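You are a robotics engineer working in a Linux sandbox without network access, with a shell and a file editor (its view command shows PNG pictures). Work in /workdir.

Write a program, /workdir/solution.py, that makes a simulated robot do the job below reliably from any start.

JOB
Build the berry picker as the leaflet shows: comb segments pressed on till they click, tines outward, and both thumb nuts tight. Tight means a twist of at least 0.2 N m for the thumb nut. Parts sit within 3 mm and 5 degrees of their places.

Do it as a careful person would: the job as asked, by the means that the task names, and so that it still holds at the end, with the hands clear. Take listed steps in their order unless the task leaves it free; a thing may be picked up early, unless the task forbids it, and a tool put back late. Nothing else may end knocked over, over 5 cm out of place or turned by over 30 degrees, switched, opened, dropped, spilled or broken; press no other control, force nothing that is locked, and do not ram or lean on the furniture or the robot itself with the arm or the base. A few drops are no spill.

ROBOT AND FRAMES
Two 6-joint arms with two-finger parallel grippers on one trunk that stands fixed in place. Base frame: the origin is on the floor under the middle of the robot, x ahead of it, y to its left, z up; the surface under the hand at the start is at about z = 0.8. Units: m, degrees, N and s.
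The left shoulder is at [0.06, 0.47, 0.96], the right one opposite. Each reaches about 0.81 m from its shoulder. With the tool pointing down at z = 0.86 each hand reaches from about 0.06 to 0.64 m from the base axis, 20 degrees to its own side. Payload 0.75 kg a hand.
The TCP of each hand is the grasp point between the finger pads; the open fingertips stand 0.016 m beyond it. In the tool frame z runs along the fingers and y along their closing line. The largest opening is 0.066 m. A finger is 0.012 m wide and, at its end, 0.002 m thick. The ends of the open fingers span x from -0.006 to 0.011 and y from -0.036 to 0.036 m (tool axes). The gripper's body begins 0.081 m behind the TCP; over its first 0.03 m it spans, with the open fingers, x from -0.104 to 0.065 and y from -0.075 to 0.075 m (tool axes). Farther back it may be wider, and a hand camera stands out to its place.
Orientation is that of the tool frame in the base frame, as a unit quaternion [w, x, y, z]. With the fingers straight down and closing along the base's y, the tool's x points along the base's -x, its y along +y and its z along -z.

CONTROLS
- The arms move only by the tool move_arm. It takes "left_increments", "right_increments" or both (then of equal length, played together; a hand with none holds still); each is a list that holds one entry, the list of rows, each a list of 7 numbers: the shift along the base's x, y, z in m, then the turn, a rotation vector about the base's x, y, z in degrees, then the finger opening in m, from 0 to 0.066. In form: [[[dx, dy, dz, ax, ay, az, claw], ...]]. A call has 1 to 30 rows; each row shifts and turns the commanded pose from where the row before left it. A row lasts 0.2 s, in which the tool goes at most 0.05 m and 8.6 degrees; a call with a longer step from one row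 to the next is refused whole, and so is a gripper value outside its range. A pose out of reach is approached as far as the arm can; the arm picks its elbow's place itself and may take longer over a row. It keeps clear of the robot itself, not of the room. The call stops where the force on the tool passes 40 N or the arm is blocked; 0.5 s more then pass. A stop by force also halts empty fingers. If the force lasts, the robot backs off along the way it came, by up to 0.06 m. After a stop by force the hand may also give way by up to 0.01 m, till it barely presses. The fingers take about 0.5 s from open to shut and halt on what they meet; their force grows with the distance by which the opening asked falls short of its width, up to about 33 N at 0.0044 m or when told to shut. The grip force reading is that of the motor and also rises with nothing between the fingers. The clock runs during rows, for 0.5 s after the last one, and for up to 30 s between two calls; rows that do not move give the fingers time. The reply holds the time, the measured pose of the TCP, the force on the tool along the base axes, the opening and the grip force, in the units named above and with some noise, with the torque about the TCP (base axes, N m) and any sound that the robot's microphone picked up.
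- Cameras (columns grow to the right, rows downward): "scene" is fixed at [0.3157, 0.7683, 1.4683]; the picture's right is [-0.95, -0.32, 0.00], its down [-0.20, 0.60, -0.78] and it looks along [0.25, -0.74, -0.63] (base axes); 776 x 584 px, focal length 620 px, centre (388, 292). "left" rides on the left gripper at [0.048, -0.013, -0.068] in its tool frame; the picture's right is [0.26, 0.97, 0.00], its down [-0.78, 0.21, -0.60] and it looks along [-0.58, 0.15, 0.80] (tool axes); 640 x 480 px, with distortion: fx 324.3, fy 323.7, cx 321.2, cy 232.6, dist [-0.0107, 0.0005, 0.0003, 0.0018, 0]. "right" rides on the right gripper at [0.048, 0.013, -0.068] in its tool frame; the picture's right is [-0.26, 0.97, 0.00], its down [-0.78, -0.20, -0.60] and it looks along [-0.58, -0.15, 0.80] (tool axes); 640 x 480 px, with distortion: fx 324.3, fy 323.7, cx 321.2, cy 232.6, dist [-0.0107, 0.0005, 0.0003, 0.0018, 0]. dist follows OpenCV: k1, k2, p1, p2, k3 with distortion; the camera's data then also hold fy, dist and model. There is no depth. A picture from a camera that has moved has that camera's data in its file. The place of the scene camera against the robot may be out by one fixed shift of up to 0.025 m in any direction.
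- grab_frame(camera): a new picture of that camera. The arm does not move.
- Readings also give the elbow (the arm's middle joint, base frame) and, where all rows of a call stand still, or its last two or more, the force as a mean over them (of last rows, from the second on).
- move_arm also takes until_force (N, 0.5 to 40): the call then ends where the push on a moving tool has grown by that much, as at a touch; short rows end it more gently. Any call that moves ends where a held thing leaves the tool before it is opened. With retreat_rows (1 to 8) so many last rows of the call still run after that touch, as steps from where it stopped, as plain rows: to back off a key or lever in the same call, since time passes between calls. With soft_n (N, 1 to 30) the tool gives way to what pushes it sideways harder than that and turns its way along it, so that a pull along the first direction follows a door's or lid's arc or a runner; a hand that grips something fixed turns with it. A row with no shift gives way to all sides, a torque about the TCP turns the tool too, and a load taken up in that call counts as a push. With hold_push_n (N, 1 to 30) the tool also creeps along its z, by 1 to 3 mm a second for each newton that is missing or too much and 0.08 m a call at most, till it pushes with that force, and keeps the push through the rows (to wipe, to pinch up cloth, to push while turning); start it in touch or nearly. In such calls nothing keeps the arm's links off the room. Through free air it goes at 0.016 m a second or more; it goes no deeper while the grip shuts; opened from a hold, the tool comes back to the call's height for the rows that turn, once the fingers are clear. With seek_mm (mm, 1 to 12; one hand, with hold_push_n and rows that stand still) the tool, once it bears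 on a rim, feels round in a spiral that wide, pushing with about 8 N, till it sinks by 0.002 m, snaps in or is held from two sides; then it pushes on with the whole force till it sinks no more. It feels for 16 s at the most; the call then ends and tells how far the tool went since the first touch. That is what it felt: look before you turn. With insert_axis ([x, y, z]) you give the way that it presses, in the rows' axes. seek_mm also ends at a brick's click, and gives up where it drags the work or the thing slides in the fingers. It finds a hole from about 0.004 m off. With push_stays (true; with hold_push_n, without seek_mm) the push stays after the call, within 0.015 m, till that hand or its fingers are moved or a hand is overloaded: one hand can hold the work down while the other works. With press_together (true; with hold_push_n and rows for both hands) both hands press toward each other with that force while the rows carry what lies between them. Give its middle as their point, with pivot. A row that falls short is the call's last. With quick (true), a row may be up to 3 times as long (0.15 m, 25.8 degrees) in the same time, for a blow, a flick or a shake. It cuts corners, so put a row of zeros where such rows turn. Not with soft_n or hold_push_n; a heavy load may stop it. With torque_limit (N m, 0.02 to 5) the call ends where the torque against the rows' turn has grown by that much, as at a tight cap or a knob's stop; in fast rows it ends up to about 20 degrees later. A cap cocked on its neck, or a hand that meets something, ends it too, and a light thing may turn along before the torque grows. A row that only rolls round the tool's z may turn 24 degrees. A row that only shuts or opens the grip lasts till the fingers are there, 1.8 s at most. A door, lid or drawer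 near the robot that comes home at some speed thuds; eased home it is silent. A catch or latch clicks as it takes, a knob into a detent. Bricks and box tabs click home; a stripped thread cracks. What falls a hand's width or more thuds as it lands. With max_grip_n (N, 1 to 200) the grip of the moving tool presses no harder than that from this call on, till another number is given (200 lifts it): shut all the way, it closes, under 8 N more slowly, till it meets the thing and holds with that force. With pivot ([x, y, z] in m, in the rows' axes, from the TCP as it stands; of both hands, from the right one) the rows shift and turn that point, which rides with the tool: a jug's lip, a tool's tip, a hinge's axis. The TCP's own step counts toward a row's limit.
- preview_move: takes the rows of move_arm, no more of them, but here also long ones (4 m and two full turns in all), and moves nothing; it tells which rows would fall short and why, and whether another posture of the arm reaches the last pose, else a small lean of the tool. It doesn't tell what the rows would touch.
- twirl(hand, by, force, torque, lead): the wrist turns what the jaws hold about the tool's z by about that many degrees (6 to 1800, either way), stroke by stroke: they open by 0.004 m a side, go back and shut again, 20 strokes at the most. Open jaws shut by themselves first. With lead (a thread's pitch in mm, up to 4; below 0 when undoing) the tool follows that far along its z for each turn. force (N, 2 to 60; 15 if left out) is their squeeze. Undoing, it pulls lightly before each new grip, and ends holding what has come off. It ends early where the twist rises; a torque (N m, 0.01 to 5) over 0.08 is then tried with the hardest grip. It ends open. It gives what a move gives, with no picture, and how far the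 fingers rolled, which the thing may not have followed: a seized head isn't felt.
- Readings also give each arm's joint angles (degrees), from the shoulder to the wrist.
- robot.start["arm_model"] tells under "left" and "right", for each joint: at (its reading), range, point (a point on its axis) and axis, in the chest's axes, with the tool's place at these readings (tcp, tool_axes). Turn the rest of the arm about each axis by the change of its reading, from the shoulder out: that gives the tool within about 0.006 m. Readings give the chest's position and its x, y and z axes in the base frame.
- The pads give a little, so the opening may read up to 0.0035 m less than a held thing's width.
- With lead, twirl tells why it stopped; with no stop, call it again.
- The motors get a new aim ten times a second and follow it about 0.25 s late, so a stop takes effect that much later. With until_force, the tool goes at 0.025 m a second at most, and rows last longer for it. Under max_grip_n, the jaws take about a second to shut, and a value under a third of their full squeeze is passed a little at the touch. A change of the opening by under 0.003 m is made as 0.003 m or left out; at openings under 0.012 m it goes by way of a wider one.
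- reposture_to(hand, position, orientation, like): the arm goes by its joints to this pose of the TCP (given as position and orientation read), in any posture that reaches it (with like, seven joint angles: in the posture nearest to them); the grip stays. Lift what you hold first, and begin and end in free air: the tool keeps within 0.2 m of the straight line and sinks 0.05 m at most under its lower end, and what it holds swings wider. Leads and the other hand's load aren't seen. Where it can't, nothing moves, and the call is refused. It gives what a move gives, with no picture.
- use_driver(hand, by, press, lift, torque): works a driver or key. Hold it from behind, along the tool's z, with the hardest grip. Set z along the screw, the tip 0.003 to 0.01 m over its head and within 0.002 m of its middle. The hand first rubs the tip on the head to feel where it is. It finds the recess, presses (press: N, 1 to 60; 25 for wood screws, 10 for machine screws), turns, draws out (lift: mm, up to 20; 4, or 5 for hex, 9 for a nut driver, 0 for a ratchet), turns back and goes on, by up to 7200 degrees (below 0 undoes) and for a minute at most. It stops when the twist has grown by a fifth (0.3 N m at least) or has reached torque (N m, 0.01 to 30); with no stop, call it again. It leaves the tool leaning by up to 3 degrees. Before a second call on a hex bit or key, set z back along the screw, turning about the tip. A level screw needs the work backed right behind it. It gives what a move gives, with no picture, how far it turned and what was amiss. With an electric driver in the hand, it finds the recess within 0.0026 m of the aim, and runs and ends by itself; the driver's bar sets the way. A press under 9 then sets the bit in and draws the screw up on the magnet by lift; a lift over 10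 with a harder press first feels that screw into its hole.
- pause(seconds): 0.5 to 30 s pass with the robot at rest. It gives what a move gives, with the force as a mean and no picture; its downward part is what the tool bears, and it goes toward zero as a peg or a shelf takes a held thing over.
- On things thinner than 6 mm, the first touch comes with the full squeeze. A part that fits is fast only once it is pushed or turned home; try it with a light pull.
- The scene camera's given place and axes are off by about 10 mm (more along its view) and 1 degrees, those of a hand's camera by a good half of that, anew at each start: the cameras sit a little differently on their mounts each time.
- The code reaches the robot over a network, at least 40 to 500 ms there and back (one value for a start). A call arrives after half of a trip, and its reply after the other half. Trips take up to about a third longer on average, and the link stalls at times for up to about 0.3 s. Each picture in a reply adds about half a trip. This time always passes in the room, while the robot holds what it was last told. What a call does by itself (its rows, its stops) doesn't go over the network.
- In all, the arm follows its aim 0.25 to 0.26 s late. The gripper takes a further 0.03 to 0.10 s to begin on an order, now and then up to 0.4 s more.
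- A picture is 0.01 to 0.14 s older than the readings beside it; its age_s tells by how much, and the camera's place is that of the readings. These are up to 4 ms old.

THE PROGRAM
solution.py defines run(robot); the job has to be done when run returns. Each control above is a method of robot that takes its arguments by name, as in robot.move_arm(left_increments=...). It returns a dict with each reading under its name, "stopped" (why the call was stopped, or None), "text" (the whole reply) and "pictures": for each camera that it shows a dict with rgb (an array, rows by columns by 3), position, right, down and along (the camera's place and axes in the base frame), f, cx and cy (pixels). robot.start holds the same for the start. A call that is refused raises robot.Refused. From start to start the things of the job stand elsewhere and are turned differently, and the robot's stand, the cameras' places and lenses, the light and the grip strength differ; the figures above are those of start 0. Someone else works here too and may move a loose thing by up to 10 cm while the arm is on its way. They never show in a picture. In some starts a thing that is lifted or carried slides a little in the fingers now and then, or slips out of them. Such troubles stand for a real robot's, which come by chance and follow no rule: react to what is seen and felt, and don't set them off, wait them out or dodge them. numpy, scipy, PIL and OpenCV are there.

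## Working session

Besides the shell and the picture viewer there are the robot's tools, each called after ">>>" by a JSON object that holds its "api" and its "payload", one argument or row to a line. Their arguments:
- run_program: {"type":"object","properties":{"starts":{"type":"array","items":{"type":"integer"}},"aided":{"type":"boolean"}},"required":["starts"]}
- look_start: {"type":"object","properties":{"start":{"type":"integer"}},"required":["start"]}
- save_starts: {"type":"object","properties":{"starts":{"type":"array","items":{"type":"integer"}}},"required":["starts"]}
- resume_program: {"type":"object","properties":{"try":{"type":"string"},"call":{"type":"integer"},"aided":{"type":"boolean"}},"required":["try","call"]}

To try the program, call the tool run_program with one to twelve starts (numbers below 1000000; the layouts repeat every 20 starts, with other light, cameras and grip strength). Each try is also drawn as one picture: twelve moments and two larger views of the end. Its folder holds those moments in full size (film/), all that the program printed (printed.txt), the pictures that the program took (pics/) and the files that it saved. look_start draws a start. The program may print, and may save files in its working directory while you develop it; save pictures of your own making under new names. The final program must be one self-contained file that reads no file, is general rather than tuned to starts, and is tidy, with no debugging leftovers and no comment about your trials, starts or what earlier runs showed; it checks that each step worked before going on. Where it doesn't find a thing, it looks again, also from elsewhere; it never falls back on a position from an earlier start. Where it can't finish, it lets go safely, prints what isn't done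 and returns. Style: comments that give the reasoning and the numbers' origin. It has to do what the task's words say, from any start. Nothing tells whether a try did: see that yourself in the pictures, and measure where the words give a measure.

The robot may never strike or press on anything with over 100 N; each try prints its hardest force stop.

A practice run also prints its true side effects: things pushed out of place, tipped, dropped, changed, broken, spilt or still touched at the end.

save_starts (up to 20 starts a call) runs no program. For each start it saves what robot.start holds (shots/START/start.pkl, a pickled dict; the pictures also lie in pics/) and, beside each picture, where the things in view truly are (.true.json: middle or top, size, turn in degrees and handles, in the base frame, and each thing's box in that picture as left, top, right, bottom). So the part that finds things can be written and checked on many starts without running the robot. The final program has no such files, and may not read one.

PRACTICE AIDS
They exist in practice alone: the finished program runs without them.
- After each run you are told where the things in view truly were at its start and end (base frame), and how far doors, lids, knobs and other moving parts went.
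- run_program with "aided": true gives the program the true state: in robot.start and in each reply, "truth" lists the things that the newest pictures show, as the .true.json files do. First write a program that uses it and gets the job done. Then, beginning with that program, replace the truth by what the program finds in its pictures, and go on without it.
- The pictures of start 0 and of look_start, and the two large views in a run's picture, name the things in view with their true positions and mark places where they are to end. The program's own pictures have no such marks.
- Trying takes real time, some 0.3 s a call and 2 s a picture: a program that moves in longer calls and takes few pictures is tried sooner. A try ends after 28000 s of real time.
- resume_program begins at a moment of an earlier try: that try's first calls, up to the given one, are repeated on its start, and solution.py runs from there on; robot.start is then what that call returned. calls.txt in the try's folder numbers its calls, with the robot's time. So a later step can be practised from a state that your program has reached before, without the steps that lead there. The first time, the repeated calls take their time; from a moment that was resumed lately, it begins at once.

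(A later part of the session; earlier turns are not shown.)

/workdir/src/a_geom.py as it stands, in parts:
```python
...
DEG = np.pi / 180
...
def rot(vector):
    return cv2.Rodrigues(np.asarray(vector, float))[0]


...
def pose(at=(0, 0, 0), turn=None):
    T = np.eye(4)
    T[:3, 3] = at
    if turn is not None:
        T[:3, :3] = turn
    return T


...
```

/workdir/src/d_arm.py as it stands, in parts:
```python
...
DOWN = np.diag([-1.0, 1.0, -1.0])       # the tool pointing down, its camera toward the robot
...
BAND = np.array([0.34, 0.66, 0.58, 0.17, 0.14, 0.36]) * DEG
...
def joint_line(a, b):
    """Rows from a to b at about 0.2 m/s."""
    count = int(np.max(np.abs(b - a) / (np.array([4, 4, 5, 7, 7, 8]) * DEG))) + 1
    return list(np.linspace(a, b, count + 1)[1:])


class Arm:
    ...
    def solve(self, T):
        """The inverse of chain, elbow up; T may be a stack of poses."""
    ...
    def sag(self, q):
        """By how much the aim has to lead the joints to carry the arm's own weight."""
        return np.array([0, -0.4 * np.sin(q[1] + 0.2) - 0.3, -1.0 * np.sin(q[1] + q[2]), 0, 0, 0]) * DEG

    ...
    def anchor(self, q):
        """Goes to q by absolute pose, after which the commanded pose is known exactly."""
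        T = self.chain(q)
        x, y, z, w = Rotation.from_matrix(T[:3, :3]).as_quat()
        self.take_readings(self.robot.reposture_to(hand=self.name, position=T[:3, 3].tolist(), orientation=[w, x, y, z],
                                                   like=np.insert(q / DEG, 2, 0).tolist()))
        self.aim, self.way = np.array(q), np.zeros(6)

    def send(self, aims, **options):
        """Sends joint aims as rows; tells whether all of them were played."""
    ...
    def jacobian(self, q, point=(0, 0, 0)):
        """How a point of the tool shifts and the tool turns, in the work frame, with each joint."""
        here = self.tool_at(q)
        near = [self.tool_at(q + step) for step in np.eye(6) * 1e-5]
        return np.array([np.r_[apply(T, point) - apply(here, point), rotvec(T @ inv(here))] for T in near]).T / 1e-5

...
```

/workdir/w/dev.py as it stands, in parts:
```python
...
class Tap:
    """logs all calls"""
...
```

```bash
cd /workdir; cat src/h_act.py w/dev.py w/x1.py w/r3.py w/pv.py w/eng.py w/mk.sh w/t18.py
```

```text
# ---------------------------------------------------------------------------
# Picking, carrying and building in.
# ---------------------------------------------------------------------------
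# Newtons of joint torque for a radian of lead.
STIFFNESS = np.array([60, 190, 100, 10, 40, 18])


class Builder(Bench):
    def go(self, arm, q):
        """Takes an arm to joint angles q round all that is known to stand about."""
        for other in self.arms:
            if other is not arm and np.abs(other.q - other.park).max() > 5 * DEG:
                self.travel(other, other.park)
        self.travel(arm, q)

    def travel(self, arm, q):
        way = plan_way(arm, q, self.besides())
        if way is None:
            raise Trouble('no free way for the %s arm' % arm.name)
        if not arm.follow(way, rest=2):
            raise Trouble('the %s arm was stopped on its way' % arm.name)

    def squeeze(self, arm, opening):
        arm.grip = opening
        arm.send([arm.aim] * 2)

    def settle(self, arm, T, point, shift=0.5, turn=0.5, tries=4):
        """Trims till a point of the tool is within shift (mm) of its place, seen from above."""
        for attempt in range(tries + 1):
            miss = apply(T, point) - apply(arm.tool, point)
            twist = rotvec(T @ inv(arm.tool))
            say('   settle', miss / MM, twist / DEG)
            if (np.hypot(*miss[:2]) < shift * MM and abs(miss[2]) < 1.5 * MM and abs(twist[2]) < turn * DEG
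                    and np.hypot(*twist[:2]) < 2 * turn * DEG):
                return True
            if attempt < tries:
                arm.trim(T, point)
        return False

    def pick(self, part, carry):
        arm, grasp = carry.arm, carry.grasp
        twin = inv(part.T) @ carry.start
        arm.grip = OPEN
        tool = carry.start @ grasp.T
        self.go(arm, raised(arm, arm.joints_for(tool), tool[2, 3] + 55 * MM))
        if not self.sight_loose(arm, arm.photo(), part):
            raise Trouble('the %s is not where it was' % part.kind)
        arm.grip = grasp.opening
        arm.line(shifted(part.T @ twin @ grasp.T, Z * 22 * MM), rest=2)
        self.sight_loose(arm, arm.photo(), part, 1.5, 1.5)
        tool = part.T @ twin @ grasp.T
        arm.line(tool, shift=6 * MM)
        self.settle(arm, tool, TIP, 1.2, 1.5, 2)
        self.squeeze(arm, 0.0)
        say('   gap', arm.gap, grasp.width)
        if not -4 * MM < arm.gap - grasp.width < 2 * MM:
            raise Trouble('the fingers missed the %s' % part.kind)
        # The pads have drawn the part into their middle and turned it square.
        slid = between(grasp.T, inv(part.T @ twin) @ arm.tool) * (1, 0, 1, 0, 1, 0)
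        arm.load, arm.hold = part, inv(nudge(grasp.T, slid))
        arm.line(shifted(arm.tool, Z * STOPOVER_RISE), shift=6 * MM, rest=2)
        self.sight_load(arm, arm.photo(), grasp)

    def release(self, arm, grasp, rise):
        part = arm.load
        part.T = arm.tool @ arm.hold
        self.squeeze(arm, round(grasp.width + 9 * MM, 3))
        arm.load = None
        arm.line(shifted(arm.tool, Z * rise), shift=8 * MM)

    def lower(self, arm, T, past=3 * MM):
        """Lowers the tool to T and a little past it; returns how far above T it stays."""
        arm.line(shifted(T, -Z * past), shift=4 * MM, free=False, rest=2)
        return arm.tool[2, 3] - T[2, 3]

    def push(self, arm, force):
        """Presses straight down from where the tool is. A command that merely lies lower would
        push sideways as well, so each joint gets the lead that its share of the load needs."""
        lead = arm.jacobian(arm.q, TIP)[:3].T @ (-Z * force) / STIFFNESS
        arm.way = np.where(np.abs(lead) > 0.2 * BAND, np.sign(lead), 0)
        return arm.send(np.linspace(arm.aim, arm.aim_for(arm.q, arm.way) + lead, 4)[[1, 2, 3, 3, 3]])

    def relax(self, arm):
        arm.way = np.zeros(6)
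        arm.send([arm.aim_for(arm.q, arm.way)] * 2)

    def put_down(self, carry):
        arm, part = carry.arm, carry.arm.load
        tool = carry.end @ inv(arm.hold)
        self.go(arm, arm.joints_for(shifted(tool, Z * STOPOVER_RISE)))
        self.sight_load(arm, arm.photo(), carry.grasp)
        tool = carry.end @ inv(arm.hold)
        arm.line(shifted(tool, Z * 5 * MM), shift=6 * MM)
        self.settle(arm, shifted(tool, Z * 4 * MM), TIP, 3, 0.6, 2)
        say('   stays', self.lower(arm, tool, 2 * MM) / MM)
        self.release(arm, carry.grasp, 35 * MM)
        part.T = flat(*part.T[:2, 3], 0, yaw_of(part.T))

    def build_in(self, carry, seat):
        arm, part = carry.arm, carry.arm.load
        entries = np.array(ENTRIES[part.kind]) * MM
        floor = self.floor.T
        tool_at = lambda height: shifted(floor, Z * height) @ seat @ inv(arm.hold)
        self.go(arm, arm.joints_for(tool_at(entries[0] + 8 * MM)))
        for entry in entries:
            if entry < entries[0]:
                arm.line(tool_at(entry + 4 * MM), shift=6 * MM, free=False, rest=2)
            picture = arm.photo()
            self.sight_load(arm, picture, carry.grasp)
            floor = self.sight_floor(arm, picture)
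            if floor is None:
                raise Trouble('the floor is not where it was')
            self.settle(arm, tool_at(entry + 3 * MM), arm.hold[:3, 3])
            stays = self.lower(arm, tool_at(entry - 3 * MM))
            say('   entry', entry, 'stays', stays / MM, (apply(arm.tool, arm.hold[:3, 3]) - apply(floor, seat[:3, 3])) / MM, brief(arm.reply))
        stays = self.lower(arm, tool_at(0))
        say('   seat stays', stays / MM, brief(arm.reply), arm.reply[arm.name + '_wrist_force'])
        if part.kind == 'comb':
            for force in (5, 10, 15, 20, 25, 30):
                self.push(arm, force)
                say('   push', force, (arm.tool[:3, 3] - tool_at(0)[:3, 3]) / MM, arm.reply[arm.name + '_wrist_force'], brief(arm.reply))
                if 'click' in arm.reply['text']:
                    break
        self.relax(arm)
        arm.photo()
        self.release(arm, carry.grasp, 40 * MM)
        part.seat = seat
        part.T = self.floor.T @ seat
        self.sight_floor(arm, arm.photo())

    def carry_to_seat(self, kind, seat):
        """Builds in the handiest part of a kind, by way of a free spot if need be."""
        for _ in range(4):
            best, direct, chosen, carry = np.inf, False, None, None
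            for part in [p for p in self.parts if p.kind == kind and p.seat is None]:
                start = Station(kind, part.T, STOPOVER_RISE, self.besides(part))
                end = Station(kind, self.floor.T @ seat, (ENTRIES[kind][0] + 8) * MM, self.besides(part))
                plan = plan_carry(self.arms, start, end, best)
                if plan:
                    best, direct, chosen, carry = plan.cost, True, part, plan
                if best > 2.5:
                    cost, plan = plan_stopover(self.arms, start, end, self.board.T, limit=best - 2.5)
                    if plan:
                        best, direct, chosen, carry = cost + 2.5, False, part, plan
            if carry is None:
                raise Trouble('no way to bring a %s to its place' % kind)
            say('carry', kind, carry.arm.name, 'direct' if direct else 'stopover', round(best, 1), 'lean', round(np.arccos(-carry.grasp.T[2, 2]) / DEG), carry.start[:3, 3], carry.end[:3, 3])
            self.pick(chosen, carry)
            if direct:
                return self.build_in(carry, inv(self.floor.T) @ carry.end)
            self.put_down(carry)


# ---------------- development helpers (not in the final program) ----------------
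import pickle, os, time
np.set_printoptions(precision=2, suppress=True, linewidth=200)
SC = np.r_[[MM] * 3, [DEG] * 3]
class Tap:
    """logs all calls"""
    def __init__(s, robot):
        s.r = robot; s.start = robot.start; s.Refused = robot.Refused; s.calls = []; s.truth = {}; s.tag = ''
        s.note(robot.start)
    def note(s, r):
        if r.get('truth'): s.truth_now = r['truth']
    def __getattr__(s, name):
        f = getattr(s.r, name)
        def g(**kw):
            r = f(**kw); s.note(r)
            s.calls.append(dict(name=name, kw=kw, tag=s.tag, r={k: ({c: {a: b for a, b in p.items() if a != 'rgb'} for c, p in v.items()} if k == 'pictures' else v) for k, v in r.items()}))
            return r
        return g
def true_pose(t):
    n = t['name']; T = flat(*t['centre'], (t['yaw'] + 90) * DEG)
    off = {'picker floor': (0, 0, -47), 'comb segment': (38.5, 0, -9), 'clamp bar': (0, 0, -14), 'picker side': (0, 0, -31), 'picker back': (0, 0, -31),
           'berry gate': (0, 0, -26), 'handle plate': (0, 0, -26), 'thumb nut': (0, 0, -8)}.get(n, (0, 0, -9))
    return T @ pose(np.array(off) * MM)
def truths(tr, name): return [true_pose(t) for t in tr if t['name'] == name]
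def brief(r):
    return ' | '.join(l for l in r['text'].split('\n') if not any(k in l for k in ('_position', '_orientation', '_moment', 'joint angles', '_elbow', 'chest ', 'joints allow', '_gripper_force', '_finger_gap', '_wrist_force', '_mean force')))
KIND={'comb segment':'comb','clamp bar':'bar','picker side':'side','picker back':'back','berry gate':'gate','handle plate':'lid','thumb nut':'nut','picker floor':'floor'}
def say(*a): print(*a)
def note(name, f, step): print('   fit %s %.2f n%d' % (name, f.score, f.count), step / SC, 'sd', np.sqrt(np.diag(f.covariance)) / SC)
PICS = []
_photo = Arm.photo
def _p(s):
    p = _photo(s); b = BENCH[0]
    d = dict(p.__dict__); d.update(rgb=cv2.imencode('.png', p.rgb.astype(np.uint8), [cv2.IMWRITE_PNG_COMPRESSION, 1])[1], smooth=None, free=np.packbits(p.free), arm=s.name, tool=s.tool_at(p.q), lens=s.lens(), call=len(s.robot.calls) + CALL0[0],
        hold=(s.load.kind, s.hold) if s.load else None, parts=[(x.kind, x.T, x.seat) for x in b.parts if x is not s.load], truth=getattr(s.robot, 'truth_now', None))
    with open('pics.pkl', 'ab') as f: pickle.dump(d, f)
    PICS.append(1); print('  [pic %d call %d]' % (len(PICS) - 1, d['call']))
    return p
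Arm.photo = _p
BENCH = [None]; CALL0 = [0]
def checkpoint(b, tag=''):
    n = len(b.robot.calls) + CALL0[0]
    st = dict(n=n, arms=[{k: v for k, v in a.__dict__.items() if k not in ('robot', 'load')} for a in b.arms], load=[b.parts.index(a.load) if a.load else None for a in b.arms],
              parts=[{k: v for k, v in p.__dict__.items() if k != 'shape'} for p in b.parts], extra={k: v for k, v in b.__dict__.items() if k not in ('robot', 'arms', 'parts', 'floor', 'board')})
    pickle.dump(st, open('ck_%d.pkl' % n, 'wb')); print('CHECKPOINT', n, tag, 'cpu %.0f' % time.process_time(), 't', b.arms[0].reply['time_s'], b.arms[1].reply['time_s'])
def restore(cls, robot, path):
    st = pickle.load(open('/workdir/runs/' + path, 'rb')); b = cls.__new__(cls); b.robot = robot; b.parts = []; b.arms = []; CALL0[0] = st['n']
    for d in st['parts']:
        p = Part(d['kind'], d['T']); p.__dict__.update(d); b.parts.append(p)
    for d, l in zip(st['arms'], st['load']):
        a = Arm.__new__(Arm); a.__dict__.update(d); a.robot = robot; a.load = None if l is None else b.parts[l]; b.arms.append(a)
    b.floor = b.parts[0]; b.board = [p for p in b.parts if p.kind == 'board'][0]; b.__dict__.update(st['extra']); BENCH[0] = b
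    return b
def true_layout(b, i):
    import json
    T = {}
    for c in ['scene', 'left', 'right']:
        for t in json.load(open(f'/workdir/shots/{i}/pics/000_{c}.true.json'))['things']: T[(t['name'], tuple(t['centre']))] = t
    F = truths(T.values(), 'picker floor')[0]; b.F = F
    b.parts += [Part(KIND[t['name']], inv(F) @ true_pose(t)) for t in T.values() if t['name'] in KIND and t['name'] != 'picker floor']
    b.board = Part('board', flat(.02, 0, 0))
    b.parts += [b.board, Part('surroundings', flat(.02, 0, 0)), Part('side_rack', flat(.09, .25, 0)), Part('back_rack', flat(.105, -.25, 0))]
    return F
def report(b):
    tr = getattr(b.robot, 'truth_now', [])
    F = truths(tr, 'picker floor')
    if F: print('TRUTH floor', between(b.F, F[0])[[0, 1, 5]] / SC[[0, 1, 5]], [(KIND[t['name']], *(between(F[0], true_pose(t))[[0, 1, 2]] / MM).round(1).tolist(), round(yaw_of(inv(F[0]) @ true_pose(t)) / DEG), t['tilt']) for t in tr if t['name'] in KIND and t['name'] != 'picker floor' and np.abs(between(F[0], true_pose(t))[:2]).max() < .08])

def aim_cam(arm, target, yaw, dist, up=0.45, lim=0.57):
    """tool pose that shows target above the picture centre, leaning as reach needs"""
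    lens = arm.lens(); d = unit(lens[:3, :3] @ np.array([0, -up, 1.0]))
    sh = apply(arm.footing(), arm.shoulder); az = np.arctan2(*(target - sh)[1::-1])
    for t in range(0, 60):
        R = rot(Z * az) @ rot(-Y * t * DEG) @ rot(Z * (yaw - az)) @ DOWN
        T = pose(target - R @ (d * dist + lens[:3, 3]), R)
        if np.linalg.norm(T[:3, 3] - HAND * R[:, 2] - sh) < lim: break
    return T

def calibrate(arm, robot, PICS):
    I = np.eye(4)
    for k, (yaw, dist) in enumerate([(0, .30), (0, .25), (45, .24), (95, .25), (-40, .26), (-85, .27), (0, .23)]):
        T = aim_cam(arm, np.array([0, 0, .02]), arm.sign * yaw * DEG, dist, lim=.57 - .02 * (k % 3))
        arm.grip = OPEN if k % 2 == 0 else .04
        arm.swing(arm.joints_for(T), rest=2)
        p = arm.photo(); PICS.append(p); p.free[:] = True
        f = fit(p, make_blades(p.gap), arm.expect(None, I), arm.doubt_of(None, I))
        f = fit(p, make_blades(p.gap), f.T, arm.doubt_of(None, I) * .1 + ARM_NOISE)
        if f.score > .4: arm.learn(None, I, f)
        arm.mask_fingers(p)
        C = arm.doubt_of(p.q, I); G = arm.expect(p.q, I)
        g = fit(p, SHAPES['floor'], G, C)
        if k < 2:
            rng = np.random.default_rng(0)
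            gs = [fit(p, SHAPES['floor'], nudge(G, np.linalg.cholesky(C) @ rng.normal(size=6) * .8), C * .4) for _ in range(12)]
            g = max(gs + [g], key=lambda f: f.score)
            g = fit(p, SHAPES['floor'], g.T, C * .1)
        print(arm.name, k, 'blades %.2f floor %.2f' % (f.score, g.score), g.count, between(G, g.T) / SC)
        if g.score > .45: arm.learn(p.q, I, g)
    print(arm.errors / np.r_[[DEG] * 6, SC, SC]); print(np.sqrt(np.diag(arm.doubt)) / np.r_[[DEG] * 6, SC, SC])

def run(robot):
    robot = Tap(robot); b = BENCH[0] = Builder(robot)
    F = true_layout(b, int(os.getcwd().split('start')[-1]) % 20)
    for a in b.arms:
        a.park = a.solve(pose((.22, -a.sign * .33, 1.12), DOWN)); a.anchor(a.park); a.base = inv(F)
    for a in b.arms:
        calibrate(a, robot, [])
        if a.name == 'left': a.swing(a.park)
    checkpoint(b)
    for kind, seats in SEATS.items():
        if kind == 'nut': break
        for seat in seats[::-1] if kind == 'comb' else seats:
            b.carry_to_seat(kind, pose(np.array(seat) * MM)); report(b); checkpoint(b, kind)
            if len(b.built()) == 2: return
# usage: pv.py RUN idx,idx [crop|full] : pictures of a run with the believed models drawn in
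from eng import *
import sys
def load(run):
    out=[]
    with open(f'/workdir/runs/{run}/pics.pkl','rb') as f:
        while True:
            try: out.append(pickle.load(f))
            except EOFError: return out
def pic(d):
    p=Picture.__new__(Picture);p.__dict__=dict(d);p.rgb=cv2.imdecode(d['rgb'],1).astype(np.float32);p.smooth=cv2.GaussianBlur(p.rgb,(0,0),.6)
    p.free=np.unpackbits(d['free'])[:p.rgb[...,0].size].reshape(p.rgb.shape[:2])>0
    p.cam=d['tool']@d['lens'];return p
def items(p):
    it=[(SHAPES[p.hold[0]],inv(p.lens)@p.hold[1])] if p.hold else []
    return it+[(SHAPES[k],inv(p.cam)@T) for k,T,s in p.parts if k not in('surroundings',)]
if __name__=='__main__':
    D=load(sys.argv[1]);mode=sys.argv[3] if len(sys.argv)>3 else 'full';out=[]
    for i in map(int,sys.argv[2].split(',')):
        p=pic(D[i]);p.rgb=(p.rgb/255)**.7*255
        sc=2 if 'crop' in mode else 1
        im=draw(p,[] if 'raw' in mode else items(p),sc)
        if 'crop' in mode: im=im[200:680,320:960]
        im=im.copy();cv2.putText(im,str(i),(5,470),0,.8,(0,255,255),2);out.append(im)
    mont(out,2 if len(out) in(2,4) else min(3,len(out)))
import glob,os,pickle
for f in sorted(glob.glob('/workdir/src/[a-x]_*.py')): exec(compile(open(f).read(),f,'exec'))
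np.set_printoptions(precision=2,suppress=True,linewidth=200)
def draw(pic,items,scale=2,crop=None,img=None):
    im=cv2.resize(pic.rgb[:,:,::-1].astype(np.uint8),None,fx=scale,fy=scale,interpolation=cv2.INTER_CUBIC)
    allp=[]
    for k,(sh,T) in enumerate(items):
        keep,pts,px,n,rim=visible_edges(pic,sh,T,[x for j,x in enumerate(items) if j!=k])
        allp.append(px)
        for p,nn,r in zip(px,n,rim):
            q=(p+0.5)*scale-0.5;t=nn[::-1]*(1,-1)*2
            cv2.line(im,tuple(((q-t)*16).astype(int)),tuple(((q+t)*16).astype(int)),(255,255,0) if r else (255,0,255),1,cv2.LINE_AA,4)
    if crop is not None:
        allp=np.vstack(allp[:1]); c=(allp.min(0)+allp.max(0))/2*scale if len(allp) else np.array([320,240])*scale
        x=int(np.clip(c[0]-crop[0]/2,0,im.shape[1]-crop[0]));y=int(np.clip(c[1]-crop[1]/2,0,im.shape[0]-crop[1]))
        im=im[y:y+crop[1],x:x+crop[0]]
    return im
def mont(a,n=3,name='/workdir/w/a.png'):
    a=list(a)
    while len(a)%n: a.append(a[0]*0)
    cv2.imwrite(name,np.vstack([np.hstack(a[i:i+n]) for i in range(0,len(a),n)]))
#!/bin/bash
# usage: mk.sh extra.py...  -> solution.py
cd /workdir; cat src/[a-x]_*.py "$@" > solution.py; python -c "import ast;ast.parse(open('solution.py').read())"
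from eng import *
import json,sys,time
exec(open('/workdir/w/dev.py').read())
KIND={'comb segment':'comb','clamp bar':'bar','picker side':'side','picker back':'back','berry gate':'gate','handle plate':'lid','thumb nut':'nut','picker floor':'floor'}
def layout(i):
    T={}
    for c in ['scene','left','right']:
        for t in json.load(open(f'/workdir/shots/{i}/pics/000_{c}.true.json'))['things']: T[(t['name'],tuple(t['centre']))]=t
    F=truths(T.values(),'picker floor')[0]
    parts=[Part(KIND[t['name']],inv(F)@true_pose(t)) for t in T.values() if t['name'] in KIND]
    parts+=[Part('board',flat(.02,0,0)),Part('surroundings',flat(.02,0,0)),Part('side_rack',flat(.09,.25,0)),Part('back_rack',flat(.105,-.25,0))]
    return F,parts
if __name__=='__main__':
  class R: pass
  for i in map(int,sys.argv[1:]):
    F,parts=layout(i);r=R();r.start=pickle.load(open(f'../shots/{i}/start.pkl','rb'));arms=[Arm(r,'left'),Arm(r,'right')]
    for a in arms:a.base=inv(F)
    print('start',i,F[:2,3],{k:sum(p.kind==k for p in parts) for k in SEATS});t0=time.time()
    for kind,seats in SEATS.items():
        for seat in (seats[::-1] if kind=='comb' and F[1,3]<0 else seats):
            S=pose(np.array(seat)*MM);best=(np.inf,);
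            for p in [p for p in parts if p.kind==kind and p.seat is None]:
                oth=[x for x in parts if x is not p]
                a=Station(kind,p.T,.03,oth);b=Station(kind,S,(ENTRIES[kind][0]+6)*MM,[x for x in oth if x.seat is not None or x.kind not in SEATS])
                c=plan_carry(arms,a,b,best[0])
                if c: best=(c.cost,p,c,'direct')
                if best[0]>2.5:
                    cost,c=plan_stopover(arms,a,b,flat(.02,0,0),limit=best[0]-2.5)
                    if c: best=(cost+2.5,p,c,'relay')
            if len(best)==1: print('  ',kind,seat,'NONE');continue
            cost,p,c,how=best
            print('  %s %s %.1f %s %s lean %d pt'%(kind,seat[1],cost,how,c.arm.name,np.arccos(-c.grasp.T[2,2])/DEG),c.grasp.point/MM,(c.end[:2,3],round(yaw_of(c.end)/DEG)) if how=='relay' else '','t %.1f'%(time.time()-t0))
            p.T=S;p.seat=S
```

View /workdir/start0/pics/000_scene.png

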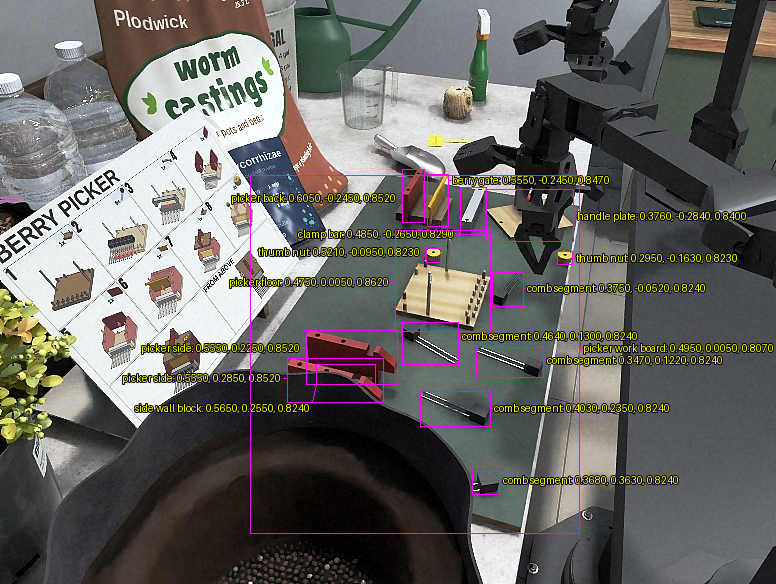

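```bash
cd /workdir; cat runs/008_start2/printed.txt | cut -c1-260
```

```text
  [pic 0 call 4]
left 0 blades 0.47 floor 0.70 446 [ 5.85 -9.67  5.59 -0.67 -2.64 -2.47]
  [pic 1 call 6]
left 1 blades 0.43 floor 0.76 322 [-0.66 -0.38 -0.12  0.01 -0.06 -0.07]
  [pic 2 call 8]
left 2 blades 0.43 floor 0.68 405 [ 0.14  0.45 -0.37  0.18  0.07 -0.01]
  [pic 3 call 10]
left 3 blades 0.47 floor 0.76 333 [-0.24  0.76 -0.52  0.23  0.04  0.08]
  [pic 4 call 12]
left 4 blades 0.45 floor 0.67 406 [ 0.59 -0.56 -0.04 -0.05 -0.19 -0.03]
  [pic 5 call 14]
left 5 blades 0.43 floor 0.74 342 [ 0.26 -0.04  0.11  0.08 -0.01  0.03]
  [pic 6 call 16]
left 6 blades 0.47 floor 0.70 326 [ 0.08 -0.12  0.11 -0.03  0.   -0.04]
[-0.43 -0.06  0.28  1.49  1.71  1.85 -0.24 -8.35 -0.1  -0.07 -0.32  0.46  7.13  0.76  0.7   0.03  0.    0.49]
[0.75 0.43 0.35 0.2  0.34 0.6  0.15 0.13 0.11 0.04 0.05 0.04 6.83 5.14 4.06 0.33 0.31 0.89]
  [pic 7 call 19]
right 0 blades 0.48 floor 0.59 412 [ 4.8   2.5   0.7   0.06 -1.24  0.77]
  [pic 8 call 21]
right 1 blades 0.45 floor 0.59 342 [-0.2  -0.04  0.14 -0.07  0.11 -0.02]
  [pic 9 call 23]
right 2 blades 0.45 floor 0.65 366 [-0.45  0.01  0.37  0.05  0.06  0.03]
  [pic 10 call 25]
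right 3 blades 0.42 floor 0.63 295 [-0.13  0.28 -0.01 -0.05 -0.14 -0.01]
  [pic 11 call 27]
right 4 blades 0.44 floor 0.58 385 [ 0.18 -0.03  0.1   0.1   0.05  0.01]
  [pic 12 call 29]
right 5 blades 0.44 floor 0.62 326 [-0.05 -0.2   0.01 -0.04 -0.07 -0.06]
  [pic 13 call 31]
right 6 blades 0.49 floor 0.66 327 [ 0.09 -0.12  0.13 -0.01  0.06 -0.02]
[-0.24 -0.1  -0.14  0.82  1.04  0.08 -3.19  0.19  1.01 -0.34  0.5  -0.16  2.88  0.09 -1.15  0.06 -0.   -0.58]
[0.78 0.44 0.37 0.23 0.33 0.79 0.15 0.13 0.11 0.04 0.05 0.04 5.93 5.34 3.78 0.32 0.31 1.02]
CHECKPOINT 31  cpu 7 t 34.5 61.1
carry comb left direct 0.0 lean 0 [-0.04  0.26  0.  ] [-0.05  0.04  0.01]
  [pic 14 call 34]
   fit comb 0.51 n189 [-1.19  0.5  -0.13 -0.19  0.18  1.25] sd [0.12 0.22 0.56 0.39 0.4  0.18]
  [pic 15 call 36]
   fit comb 0.51 n187 [-0.39 -0.37 -0.08 -0.12 -0.36  0.08] sd [0.1  0.18 0.35 0.35 0.35 0.19]
   settle [ 1.57 -0.08  1.36] [-0.48  0.01 -0.26]
   settle [ 0.58 -0.23  0.9 ] [-0.48  0.34 -0.02]
   gap 0.0215 0.022
  [pic 16 call 41]
   fit held comb 0.55 n124 [-0.47  0.11 -0.42 -0.65  0.2  -0.2 ] sd [0.12 0.23 0.33 0.44 0.39 0.25]
  [pic 17 call 43]
   fit held comb 0.48 n126 [ 0.05 -0.06  0.23  1.46 -0.19 -0.05] sd [0.12 0.22 0.33 0.46 0.38 0.24]
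   fit floor 0.74 n132 [-0.51 -0.4   0.    0.    0.   -0.06] sd [0.09 0.08 0.24 0.14 0.14 0.09]
   settle [-1.12  0.56 -4.14] [-1.19  0.41 -0.15]
   settle [ 0.11 -1.07  4.38] [-0.54 -0.07 -0.28]
   settle [ 0.65 -1.33  2.37] [-0.2  -0.08  0.2 ]
   settle [ 0.52 -0.79  1.87] [ 0.12 -0.08 -0.2 ]
   settle [-0.05 -0.97  1.38] [ 0.44  0.08 -0.29]
   entry 0.018000000000000002 stays 1.1422954860258183 [ 2.1  -0.99 16.17] time_s: 91.3
  [pic 18 call 50]
   fit held comb 0.48 n125 [ 0.15 -0.25  0.3  -0.45 -0.13 -0.04] sd [0.12 0.24 0.34 0.48 0.38 0.25]
   fit floor 0.77 n111 [-0.24 -0.22  0.    0.    0.   -0.05] sd [0.08 0.08 0.23 0.14 0.15 0.09]
   settle [-1.43  0.56 -2.99] [0.75 0.31 0.11]
   settle [-1.05 -0.12 -3.9 ] [0.26 0.15 0.12]
   settle [-2.17  1.37 -2.6 ] [0.26 0.14 0.13]
   settle [-1.45 -0.24 -2.12] [-0.31 -0.1   0.05]
   settle [-1.32 -0.26 -2.24] [-0.39 -0.18  0.06]
   entry 0.01 stays 2.1412431567465267 [ 0.34 -0.6   9.15] time_s: 99.7
   seat stays 3.699485015797588 time_s: 101.7 [4.7, -7.7, 11.4]
   push 5 [-0.06 -0.81  2.39] [7.1, -11.4, 10.7] time_s: 103.4
   push 10 [-0.66 -0.5  -0.01] [-3.5, 5.4, 15.3] time_s: 105.2 | heard: snap
   push 15 [-0.95 -0.19 -0.35] [10.7, -18.4, 25.3] time_s: 107.0
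   push 20 [-1.05  0.03 -0.68] [8.9, -15.0, 31.6] time_s: 108.8
   push 25 [-1.36  0.93 -0.29] [-8.4, 13.2, -0.5] time_s: 109.9 | stops so far: 1, the hardest at 40 N | stopped in row 2 (left hand): the force on the tool passed its limit at 40 N (the readings are from after the stop); the commanded pose is now the measured
   push 30 [-2.51  3.42 -1.54] [-9.4, 15.5, -2.2] time_s: 111.5 | stops so far: 2, the hardest at 42 N | stopped in row 4 (left hand): the force on the tool passed its limit at 42 N (the readings are from after the stop); the commanded pose is now the measured
  [pic 19 call 64]
  [pic 20 call 67]
   fit floor 0.62 n332 [-1.06  1.6   0.    0.    0.    0.25] sd [0.06 0.07 0.2  0.12 0.1  0.06]
TRUTH floor [-1.  1.  0.] [('comb', -54.5, 45.0, 10.0, 0, 0)]
CHECKPOINT 67 comb cpu 8 t 116.5 66.3
carry comb right direct 0.7 lean 0 [-0.1  -0.12  0.  ] [-0.06  0.03  0.01]
  [pic 21 call 70]
   fit comb 0.46 n167 [-0.07  0.95 -0.16  0.03  0.17  0.65] sd [0.15 0.18 0.54 0.38 0.46 0.17]
  [pic 22 call 72]
   fit comb 0.46 n167 [-0.    0.05 -0.28  0.1   0.03  1.04] sd [0.14 0.18 0.4  0.35 0.44 0.19]
   settle [-0.23  0.81  0.12] [-0.03 -0.08 -0.06]
   gap 0.0215 0.022
  [pic 23 call 76]
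   fit held comb 0.41 n115 [ 0.08  0.67 -0.72 -0.59  0.19 -0.44] sd [0.13 0.25 0.39 0.47 0.41 0.23]
  [pic 24 call 78]
   fit held comb 0.57 n116 [-0.04  0.69 -0.65  0.74  0.46 -1.11] sd [0.16 0.24 0.41 0.45 0.41 0.22]
   fit floor 0.56 n118 [ 2.01  1.57 -0.   -0.   -0.    0.25] sd [0.08 0.11 0.19 0.14 0.1  0.08]
   settle [ 1.3  -0.98 -5.83] [-1.09 -0.67  1.53]
   settle [0.62 1.37 2.65] [ 0.21 -0.33 -0.39]
   settle [-0.58 -0.38 -0.72] [-0.2  -0.09  0.17]
   settle [-0.58 -0.38 -0.72] [-0.2  -0.09  0.17]
   settle [-0.58 -0.38 -0.72] [-0.2  -0.09  0.17]
   entry 0.018000000000000002 stays -3.185596396506549 [ 0.59  0.32 11.81] time_s: 146.0 | stops so far: 2, the hardest at 42 N
  [pic 25 call 85]
   fit held comb 0.40 n114 [ 0.08 -0.34  0.55 -0.06  0.34 -0.82] sd [0.16 0.24 0.41 0.46 0.41 0.23]
   fit floor 0.58 n129 [-0.72 -0.76  0.    0.    0.   -0.17] sd [0.07 0.11 0.16 0.14 0.08 0.08]
   settle [1.79 1.95 1.79] [ 0.76 -0.26  0.8 ]
   settle [1.05 1.02 1.81] [ 0.67 -0.02 -0.09]
   settle [-0.   -0.29  1.74] [0.34 0.3  0.07]
   settle [1.97 2.31 2.08] [ 0.92 -0.26 -0.01]
   settle [0.89 1.8  1.61] [ 0.83  0.15 -0.  ]
   entry 0.01 stays 1.5581966314257845 [0.32 0.88 8.56] time_s: 154.2 | stops so far: 2, the hardest at 42 N
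   seat stays 5.953031073262976 time_s: 156.0 | stops so far: 2, the hardest at 42 N [-0.2, 1.4, 12.1]
   push 5 [0.52 1.17 4.65] [-0.5, -0.6, 7.8] time_s: 157.9 | stops so far: 2, the hardest at 42 N
   push 10 [0.22 0.98 3.74] [3.4, 4.2, 16.9] time_s: 159.7 | stops so far: 2, the hardest at 42 N
   push 15 [ 0.13  0.8  -0.15] [6.6, 9.4, 21.1] time_s: 161.5 | heard: snap | stops so far: 2, the hardest at 42 N
   push 20 [-0.17  0.72 -1.24] [11.3, 16.6, 33.1] time_s: 163.4 | stops so far: 2, the hardest at 42 N
   push 25 [-0.37  0.62 -0.74] [-4.1, -5.1, 0.9] time_s: 164.6 | stops so far: 3, the hardest at 42 N | stopped in row 3 (right hand): the force on the tool passed its limit at 40 N (the readings are from after the stop); the commanded pose is now the measured
   push 30 [-1.49 -1.95 -3.35] [-5.1, -7.3, -1.6] time_s: 166.1 | stops so far: 4, the hardest at 46 N | stopped in row 4 (right hand): the force on the tool passed its limit at 46 N (the readings are from after the stop); the commanded pose is now the measure
  [pic 26 call 99]
  [pic 27 call 102]
   fit floor 0.49 n413 [-0.88  0.33  0.   -0.   -0.    1.12] sd [0.06 0.1  0.15 0.12 0.09 0.06]
TRUTH floor [-2.  1.  1.] [('comb', -54.7, 44.6, 10.0, 0, 0), ('comb', -55.1, 27.3, 10.0, 1, 0)]
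CHECKPOINT 102 comb cpu 9 t 122.1 171.3
```

```bash
cd /workdir; ls runs runs/008_start2 runs/007_start2 runs/006_start2; sed -n 40,50p runs/008_start2/calls.txt | cut -c1-300; cat w/r2.py | head -70
```

```text
runs:
002_start0
003_start0
004_start7
005_start10
005_start2
006_start2
007_start2
008_start2

runs/006_start2:
calls.txt
film
film.png
log.pkl
pics
printed.txt
solution.py

runs/007_start2:
arms.pkl
calls.txt
film
film.png
log.pkl
pics
printed.txt
solution.py

runs/008_start2:
calls.txt
ck_102.pkl
ck_31.pkl
ck_67.pkl
film
film.png
pics
pics.pkl
printed.txt
solution.py
40 79.3 s move_arm
41 79.6 s grab_frame
42 84.4 s move_arm
43 84.7 s grab_frame
44 86.1 s move_arm
45 87.2 s move_arm
46 88.4 s move_arm
47 89.7 s move_arm
48 91.3 s move_arm
49 92.6 s move_arm
50 92.9 s grab_frame

def setup(robot):
    robot = Tap(robot); F = truths(robot.start['truth'], 'picker floor')[0]
    L, R = Arm(robot, 'left'), Arm(robot, 'right')
    for a in (L, R):
        a.park = a.solve(pose((.22, -a.sign * .33, 1.12), DOWN)); a.anchor(a.park); a.base = inv(F)
    return robot, F, L, R

def run(robot):
    robot, F, L, R = setup(robot); PICS = []
    try:
        for a in (L, R):
            robot.tag = 'cal'; calibrate(a, robot, PICS)
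            if a is L: a.swing(a.park)
        a = R
        def raw(rows, **o):
            r = robot.move_arm(right_increments=[[[*map(float, x), .066] for x in rows]], **o); a.take_readings(r)
            return np.r_[np.array(r['right_position']) * 1e3, np.array(r['right_joint angles'])[[0, 1, 3, 4, 5, 6]], r.get('right_mean force', r['right_wrist_force'])]
        def show(n, v):
            v = np.array(v); print(n, 'mean', v.mean(0)); print(v - v.mean(0))
        sh = apply(a.footing(), a.shoulder); u = unit(np.r_[-sh[:2], 0])
        T = pose(sh + u * np.sqrt(.57 ** 2 - .17 ** 2) + Z * (.17 - HAND), DOWN); T[:3, 3] += [-.05, .035, 0]; a.line(T); a.anchor(a.q)
        z6 = np.zeros(6); dz = np.r_[0, 0, 1e-3, 0, 0, 0]
        robot.tag = 'id'
        show('zero', [raw([z6] * 3) for i in range(6)])
        show('tiny', [raw([dz * .02 * (-1) ** i, z6, z6]) for i in range(8)])
        show('updown', [raw([dz * 10] + [-dz * 2.5] * 4 + [z6] * 2) for i in range(8)])
        show('updown slow', [raw([dz * 10] + [-dz * .5] * 20 + [z6] * 2) for i in range(8)])
        show('updown until', [raw([dz * 10] + [-dz * 2.5] * 4 + [z6] * 2, until_force=35) for i in range(8)])
        show('updown soft', [raw([dz * 10] + [-dz * 2.5] * 4 + [z6] * 2, soft_n=30) for i in range(8)])
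        q = a.aim.copy(); v = []
        for i in range(6):
            a.anchor(q + np.array([0, 0, -2, 0, 2, 0]) * DEG); a.anchor(q); r = a.reply
            v.append(np.r_[np.array(r['right_position']) * 1e3, np.array(r['right_joint angles'])[[0, 1, 3, 4, 5, 6]], r['right_wrist_force']])
        show('reposture', v); print(q / DEG, a.chain(q)[:3, 3] * 1e3)
        # body shape: the right hand seen by the left camera
        robot.tag = 'body'
        C = apply(inv(F), np.array([.37, -.17, 1.05]))
        R0 = rot(Z * -75 * DEG) @ rot(-Y * 62 * DEG) @ DOWN
        d = R0 @ unit(L.lens()[:3, :3] @ np.array([0, -.45, 1.0]))
        T = pose(C + Z * .07 - d * .30 - R0 @ L.lens()[:3, 3], R0)
        a.swing(a.joints_for(pose(C, rot(Z * 15 * DEG) @ DOWN)))
        L.grip = OPEN; L.swing(L.joints_for(T), rest=2)
        for yaw, g in ((15, OPEN), (60, OPEN), (105, OPEN), (105, .02), (150, .02), (195, .02), (-75, OPEN)):
            a.grip = g; a.swing(a.joints_for(pose(C, rot(Z * yaw * DEG) @ DOWN)), rest=3)
            p = L.photo(); p.other = inv(L.tool_at(p.q) @ L.lens()) @ a.tool; p.ogap = a.gap; PICS.append(p)
        L.swing(L.park)
        # is the floor loose? push a rod sideways with the shut fingers
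        robot.tag = 'push'; a.grip = 0
        Rr = DOWN
        a.swing(a.joints_for(pose(np.array([0.0115, -.085, .13]) - Rr @ TIP, Rr)))
        for y, z in ((-.085, .1), (-.078, .075), (-.066, .075), (-.06, .075), (-.055, .075), (-.05, .075), (-.045, .075), (-.078, .075), (-.078, .13)):
            T = pose(np.array([0.0115, y, z]) - Rr @ TIP, Rr); a.line(T, shift=5 * MM, free=y < -.07)
            p = a.photo(); PICS.append(p)
            print('push', y, (a.tool[:3, 3] - T[:3, 3]) / MM, a.reply['right_wrist_force'], [between(F, t) / SC for t in truths(robot.truth_now, 'picker floor')])
        pickle.dump([{k: v for k, v in a.__dict__.items() if k != 'robot'} for a in (L, R)], open('arms.pkl', 'wb'))
    finally:
        for p in PICS: p.rgb = p.rgb.astype(np.uint8); p.smooth = None
        pickle.dump(([p.__dict__ for p in PICS], [], robot.calls), open('log.pkl', 'wb'))
```

```bash
cd /workdir; sed -n 18,90p runs/007_start2/printed.txt | cut -c1-200
```

```text
[0.78 0.44 0.37 0.23 0.34 0.8  0.15 0.13 0.11 0.04 0.05 0.04 5.96 5.31 3.81 0.33 0.31 1.02]
zero mean [363.8  -18.8  925.8   56.2   41.6   52.2   -0.4   86.    55.1    1.59   2.61   3.73]
[[ 0.    0.   -0.    0.    0.    0.   -0.    0.    0.    0.16 -0.07  0.  ]
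 [ 0.    0.   -0.    0.    0.    0.   -0.    0.    0.    0.26 -0.18  0.18]
 [ 0.    0.   -0.    0.    0.    0.   -0.    0.    0.   -0.17  0.17 -0.1 ]
 [ 0.    0.   -0.    0.    0.    0.   -0.    0.    0.   -0.14  0.05  0.11]
 [ 0.    0.   -0.    0.    0.    0.   -0.    0.    0.    0.07 -0.19 -0.16]
 [ 0.    0.   -0.    0.    0.    0.   -0.    0.    0.   -0.18  0.21 -0.04]]
tiny mean [363.8  -18.8  925.8   56.2   41.6   52.2   -0.4   86.    55.1    1.61   2.49   3.64]
[[-0.    0.   -0.    0.    0.    0.   -0.    0.   -0.    0.    0.04 -0.06]
 [-0.    0.   -0.    0.    0.    0.   -0.    0.   -0.    0.04 -0.2  -0.1 ]
 [-0.    0.   -0.    0.    0.    0.   -0.    0.   -0.    0.14  0.03  0.33]
 [-0.    0.   -0.    0.    0.    0.   -0.    0.   -0.   -0.23  0.07 -0.11]
 [-0.    0.   -0.    0.    0.    0.   -0.    0.   -0.    0.01 -0.08  0.15]
 [-0.    0.   -0.    0.    0.    0.   -0.    0.   -0.    0.14  0.13  0.12]
 [-0.    0.   -0.    0.    0.    0.   -0.    0.   -0.    0.09  0.01 -0.02]
 [-0.    0.   -0.    0.    0.    0.   -0.    0.   -0.   -0.22  0.03 -0.32]]
updown mean [363.7  -18.83 924.24  56.2   41.69  52.15  -0.4   86.01  55.1    2.35   3.6    3.11]
[[ 0.4   0.63  2.86  0.   -0.09 -0.35 -0.    0.19 -0.   -1.3  -1.81  0.78]
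 [ 0.1   0.12 -0.14  0.    0.01 -0.05 -0.   -0.01 -0.   -0.07 -0.3   0.42]
 [-0.1  -0.27 -1.04  0.    0.01  0.15 -0.   -0.11 -0.    1.13  1.59  0.04]
 [ 0.   -0.17 -0.84  0.    0.01  0.15 -0.   -0.11 -0.    0.69  1.39  0.18]
 [-0.2  -0.07 -0.14  0.    0.01 -0.05 -0.    0.09 -0.   -1.51 -2.02 -0.8 ]
 [-0.3  -0.57 -1.24  0.    0.01  0.25 -0.   -0.01 -0.    0.41  0.7  -0.39]
 [ 0.1   0.23  0.36  0.    0.01 -0.05 -0.   -0.01 -0.    0.33  0.33 -0.09]
 [ 0.    0.12  0.16  0.    0.01 -0.05 -0.   -0.01 -0.    0.32  0.14 -0.14]]
updown slow mean [363.78 -18.73 924.91  56.2   41.7   51.99  -0.4   86.14  55.1    1.23   2.02   2.89]
[[ 0.02  0.02  0.69  0.    0.   -0.09 -0.    0.06 -0.    0.1   0.44  0.04]
 [ 0.12  0.13  0.29  0.    0.    0.01 -0.   -0.04 -0.    1.36  2.01  0.81]
 [ 0.02 -0.07 -0.31  0.    0.    0.01 -0.   -0.04 -0.    1.45  2.61  0.29]
 [-0.07 -0.07 -0.31  0.    0.    0.01 -0.   -0.04 -0.   -0.89 -1.76 -0.37]
 [ 0.12  0.02  0.39  0.    0.   -0.09 -0.    0.06 -0.   -1.72 -2.03 -0.11]
 [-0.07 -0.07 -0.71  0.    0.    0.11 -0.   -0.04 -0.   -0.17 -0.77 -0.22]
 [ 0.02  0.13  0.09  0.    0.    0.01 -0.   -0.04 -0.    1.76  2.13  0.33]
 [-0.18 -0.07 -0.11  0.    0.    0.01 -0.    0.06 -0.   -1.87 -2.63 -0.74]]
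updown until mean [363.89 -18.74 924.54  56.2   41.7   52.07  -0.4   86.05  55.1    2.48   3.76   3.32]
[[-0.19 -0.26 -1.14  0.    0.    0.23 -0.   -0.15 -0.    0.98  1.07 -0.09]
 [-0.09 -0.16 -1.14  0.    0.    0.23 -0.   -0.15 -0.    0.51  1.1  -0.3 ]
 [-0.29 -0.46 -1.54  0.    0.    0.33 -0.   -0.15 -0.    1.64  2.04 -0.21]
 [ 0.01 -0.16  0.46  0.    0.   -0.07 -0.    0.05 -0.    0.11  0.1   0.17]
 [ 0.01 -0.16  0.96  0.    0.   -0.17 -0.    0.15 -0.   -1.14 -1.34 -0.22]
 [ 0.31  0.54  1.26  0.    0.   -0.27 -0.    0.15 -0.   -0.57 -1.32  0.23]
 [-0.19 -0.16 -0.84  0.    0.    0.13 -0.   -0.05 -0.    0.21  0.25  0.19]
 [ 0.41  0.84  1.96  0.    0.   -0.37 -0.    0.15 -0.   -1.75 -1.87  0.24]]
updown soft mean [364.16 -18.21 926.14  56.2   41.7   51.77  -0.4   86.2   55.1    1.76   2.89   3.51]
[[-0.36 -0.49 -1.34  0.    0.    0.23 -0.   -0.1  -0.    0.41  0.63 -0.47]
 [ 0.14  0.11  0.16  0.    0.    0.02 -0.    0.   -0.   -0.25 -0.19  0.08]
 [-0.16 -0.39 -0.84  0.    0.    0.12 -0.    0.   -0.    0.61  0.7  -0.03]
 [ 0.04 -0.09  0.06  0.    0.    0.02 -0.    0.   -0.    0.09  0.2   0.23]
 [ 0.14  0.11  0.56  0.    0.   -0.07 -0.    0.   -0.   -0.13 -0.35  0.1 ]
 [-0.06  0.41  0.76  0.    0.   -0.17 -0.    0.1  -0.   -0.42 -0.56  0.17]
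 [ 0.14  0.11  0.36  0.    0.   -0.07 -0.    0.   -0.   -0.33 -0.33 -0.26]
 [ 0.14  0.21  0.26  0.    0.   -0.07 -0.    0.   -0.   -0.02 -0.11  0.16]]
reposture mean [363.72 -18.75 924.47  56.2   41.72  52.07  -0.4   86.08  55.1    2.78   4.12   3.35]
[[-0.02  0.15  0.03  0.   -0.02  0.03 -0.   -0.08  0.    0.02 -1.22  0.35]
 [-0.02  0.25  0.83  0.   -0.02 -0.17 -0.    0.12  0.   -0.28  0.28  0.25]
 [-0.12 -0.35 -1.07  0.    0.08  0.13 -0.   -0.08  0.    0.62  0.98 -1.05]
 [ 0.08 -0.05 -0.07  0.   -0.02  0.03 -0.    0.02  0.   -0.28 -0.42  0.25]
 [-0.22 -0.05 -0.67  0.   -0.02  0.13 -0.   -0.08  0.    0.72  0.98 -0.15]
 [ 0.28  0.05  0.93  0.   -0.02 -0.17 -0.    0.12  0.   -0.78 -0.62  0.35]]
[56.23 40.98 51.86 -0.53 86.11 55.11] [364.6 -17.7 932.5]
push -0.085 [-1.25  0.98  0.24] [1.7, 0.2, 3.4] [array([0., 0., 0., 0., 0., 0.])]
push -0.078 [1.02 0.66 0.64] [1.6, 0.8, 4.2] [array([0., 0., 0., 0., 0., 0.])]
push -0.066 [ 2.97 -2.7   3.31] [-10.8, -13.9, 1.6] [array([1., 2., 0., 0., 0., 1.])]
push -0.06 [ 4.19 -3.91  5.22] [-10.6, -13.5, 2.0] [array([2., 5., 0., 0., 0., 1.])]
push -0.055 [ 5.51 -6.14  6.51] [-11.2, -14.1, 3.3] [array([2., 8., 0., 0., 0., 2.])]
push -0.05 [ 6.72 -8.16  7.4 ] [-9.9, -14.8, 6.5] [array([ 3., 10.,  0.,  0.,  0.,  2.])]
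push -0.045 [ 7.54 -8.88  8.42] [-10.1, -15.8, 4.5] [array([ 3., 14.,  0.,  0.,  0.,  2.])]
push -0.078 [ 0.02  0.16 -2.36] [11.0, 12.5, -0.8] [array([ 3., 14.,  0.,  0.,  0.,  2.])]
push -0.078 [-0.65 -0.57 -0.46] [-0.1, 0.1, -4.9] [array([ 3., 14.,  0.,  0.,  0.,  2.])]
```

```bash
cd /workdir; cat > w/r4.py <<'EOF'

def run(robot):
    robot = Tap(robot); rng = np.random.default_rng(1); log = []
    arms = [Arm(robot, 'left'), Arm(robot, 'right')]
    for a in arms:
        a.park = a.solve(pose((.22, -a.sign * .33, 1.12), DOWN)); a.anchor(a.park)
    def rec(a, tag, q0):
        r = a.reply
        log.append(dict(arm=a.name, tag=tag, q0=q0, q=a.q.copy(), aim=a.aim.copy(), F=r.get(a.name + '_mean force', r[a.name + '_wrist_force']), M=r[a.name + '_moment'], ja=r[a.name + '_joint angles'], J=a.jacobian(a.q), text=r['text']))
    for a in arms:
        n = 0
        while n < 14:
            T = pose((rng.uniform(.3, .55), -a.sign * rng.uniform(-.08, .25), rng.uniform(.96, 1.0)), rot(rng.normal(size=3) * [.15, .15, 0]) @ rot(Z * rng.uniform(-1.5, 1.5)) @ DOWN)
            q = a.solve(T)
            if not (34 * DEG < q[2] < 100 * DEG and abs(q[5]) < 2.6): continue
            n += 1
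            q0 = a.q; a.send(joint_line(a.aim, q) + [q] * 2); rec(a, 'go', q0)
            for s, rows in ((1, 4), (-1, 4)):
                q0 = a.q; b = q + s * np.array([1.5, 2, 2, 1.5, 1.5, 1.5]) * DEG
                a.send(list(np.linspace(a.aim, b, rows + 1)[1:]) + [b] * 2); rec(a, 'edge', q0)
            if n % 7 == 0:
                for j in (0, 1, 2, 4):
                    base = a.q + a.sag(a.q)
                    for k in list(np.arange(0.5, 2.1, .25)) + list(np.arange(.5, -1.1, -.25)):
                        q0 = a.q; b = base.copy(); b[j] += k * BAND[j] * (1 if j < 3 else 2)
                        a.send([b] * 3); rec(a, 'stair%d' % j, q0)
        a.send(joint_line(a.aim, a.park))
    pickle.dump(log, open('log.pkl', 'wb'))
EOF
w/mk.sh w/dev.py w/r4.py
```

```text
(no output)
```

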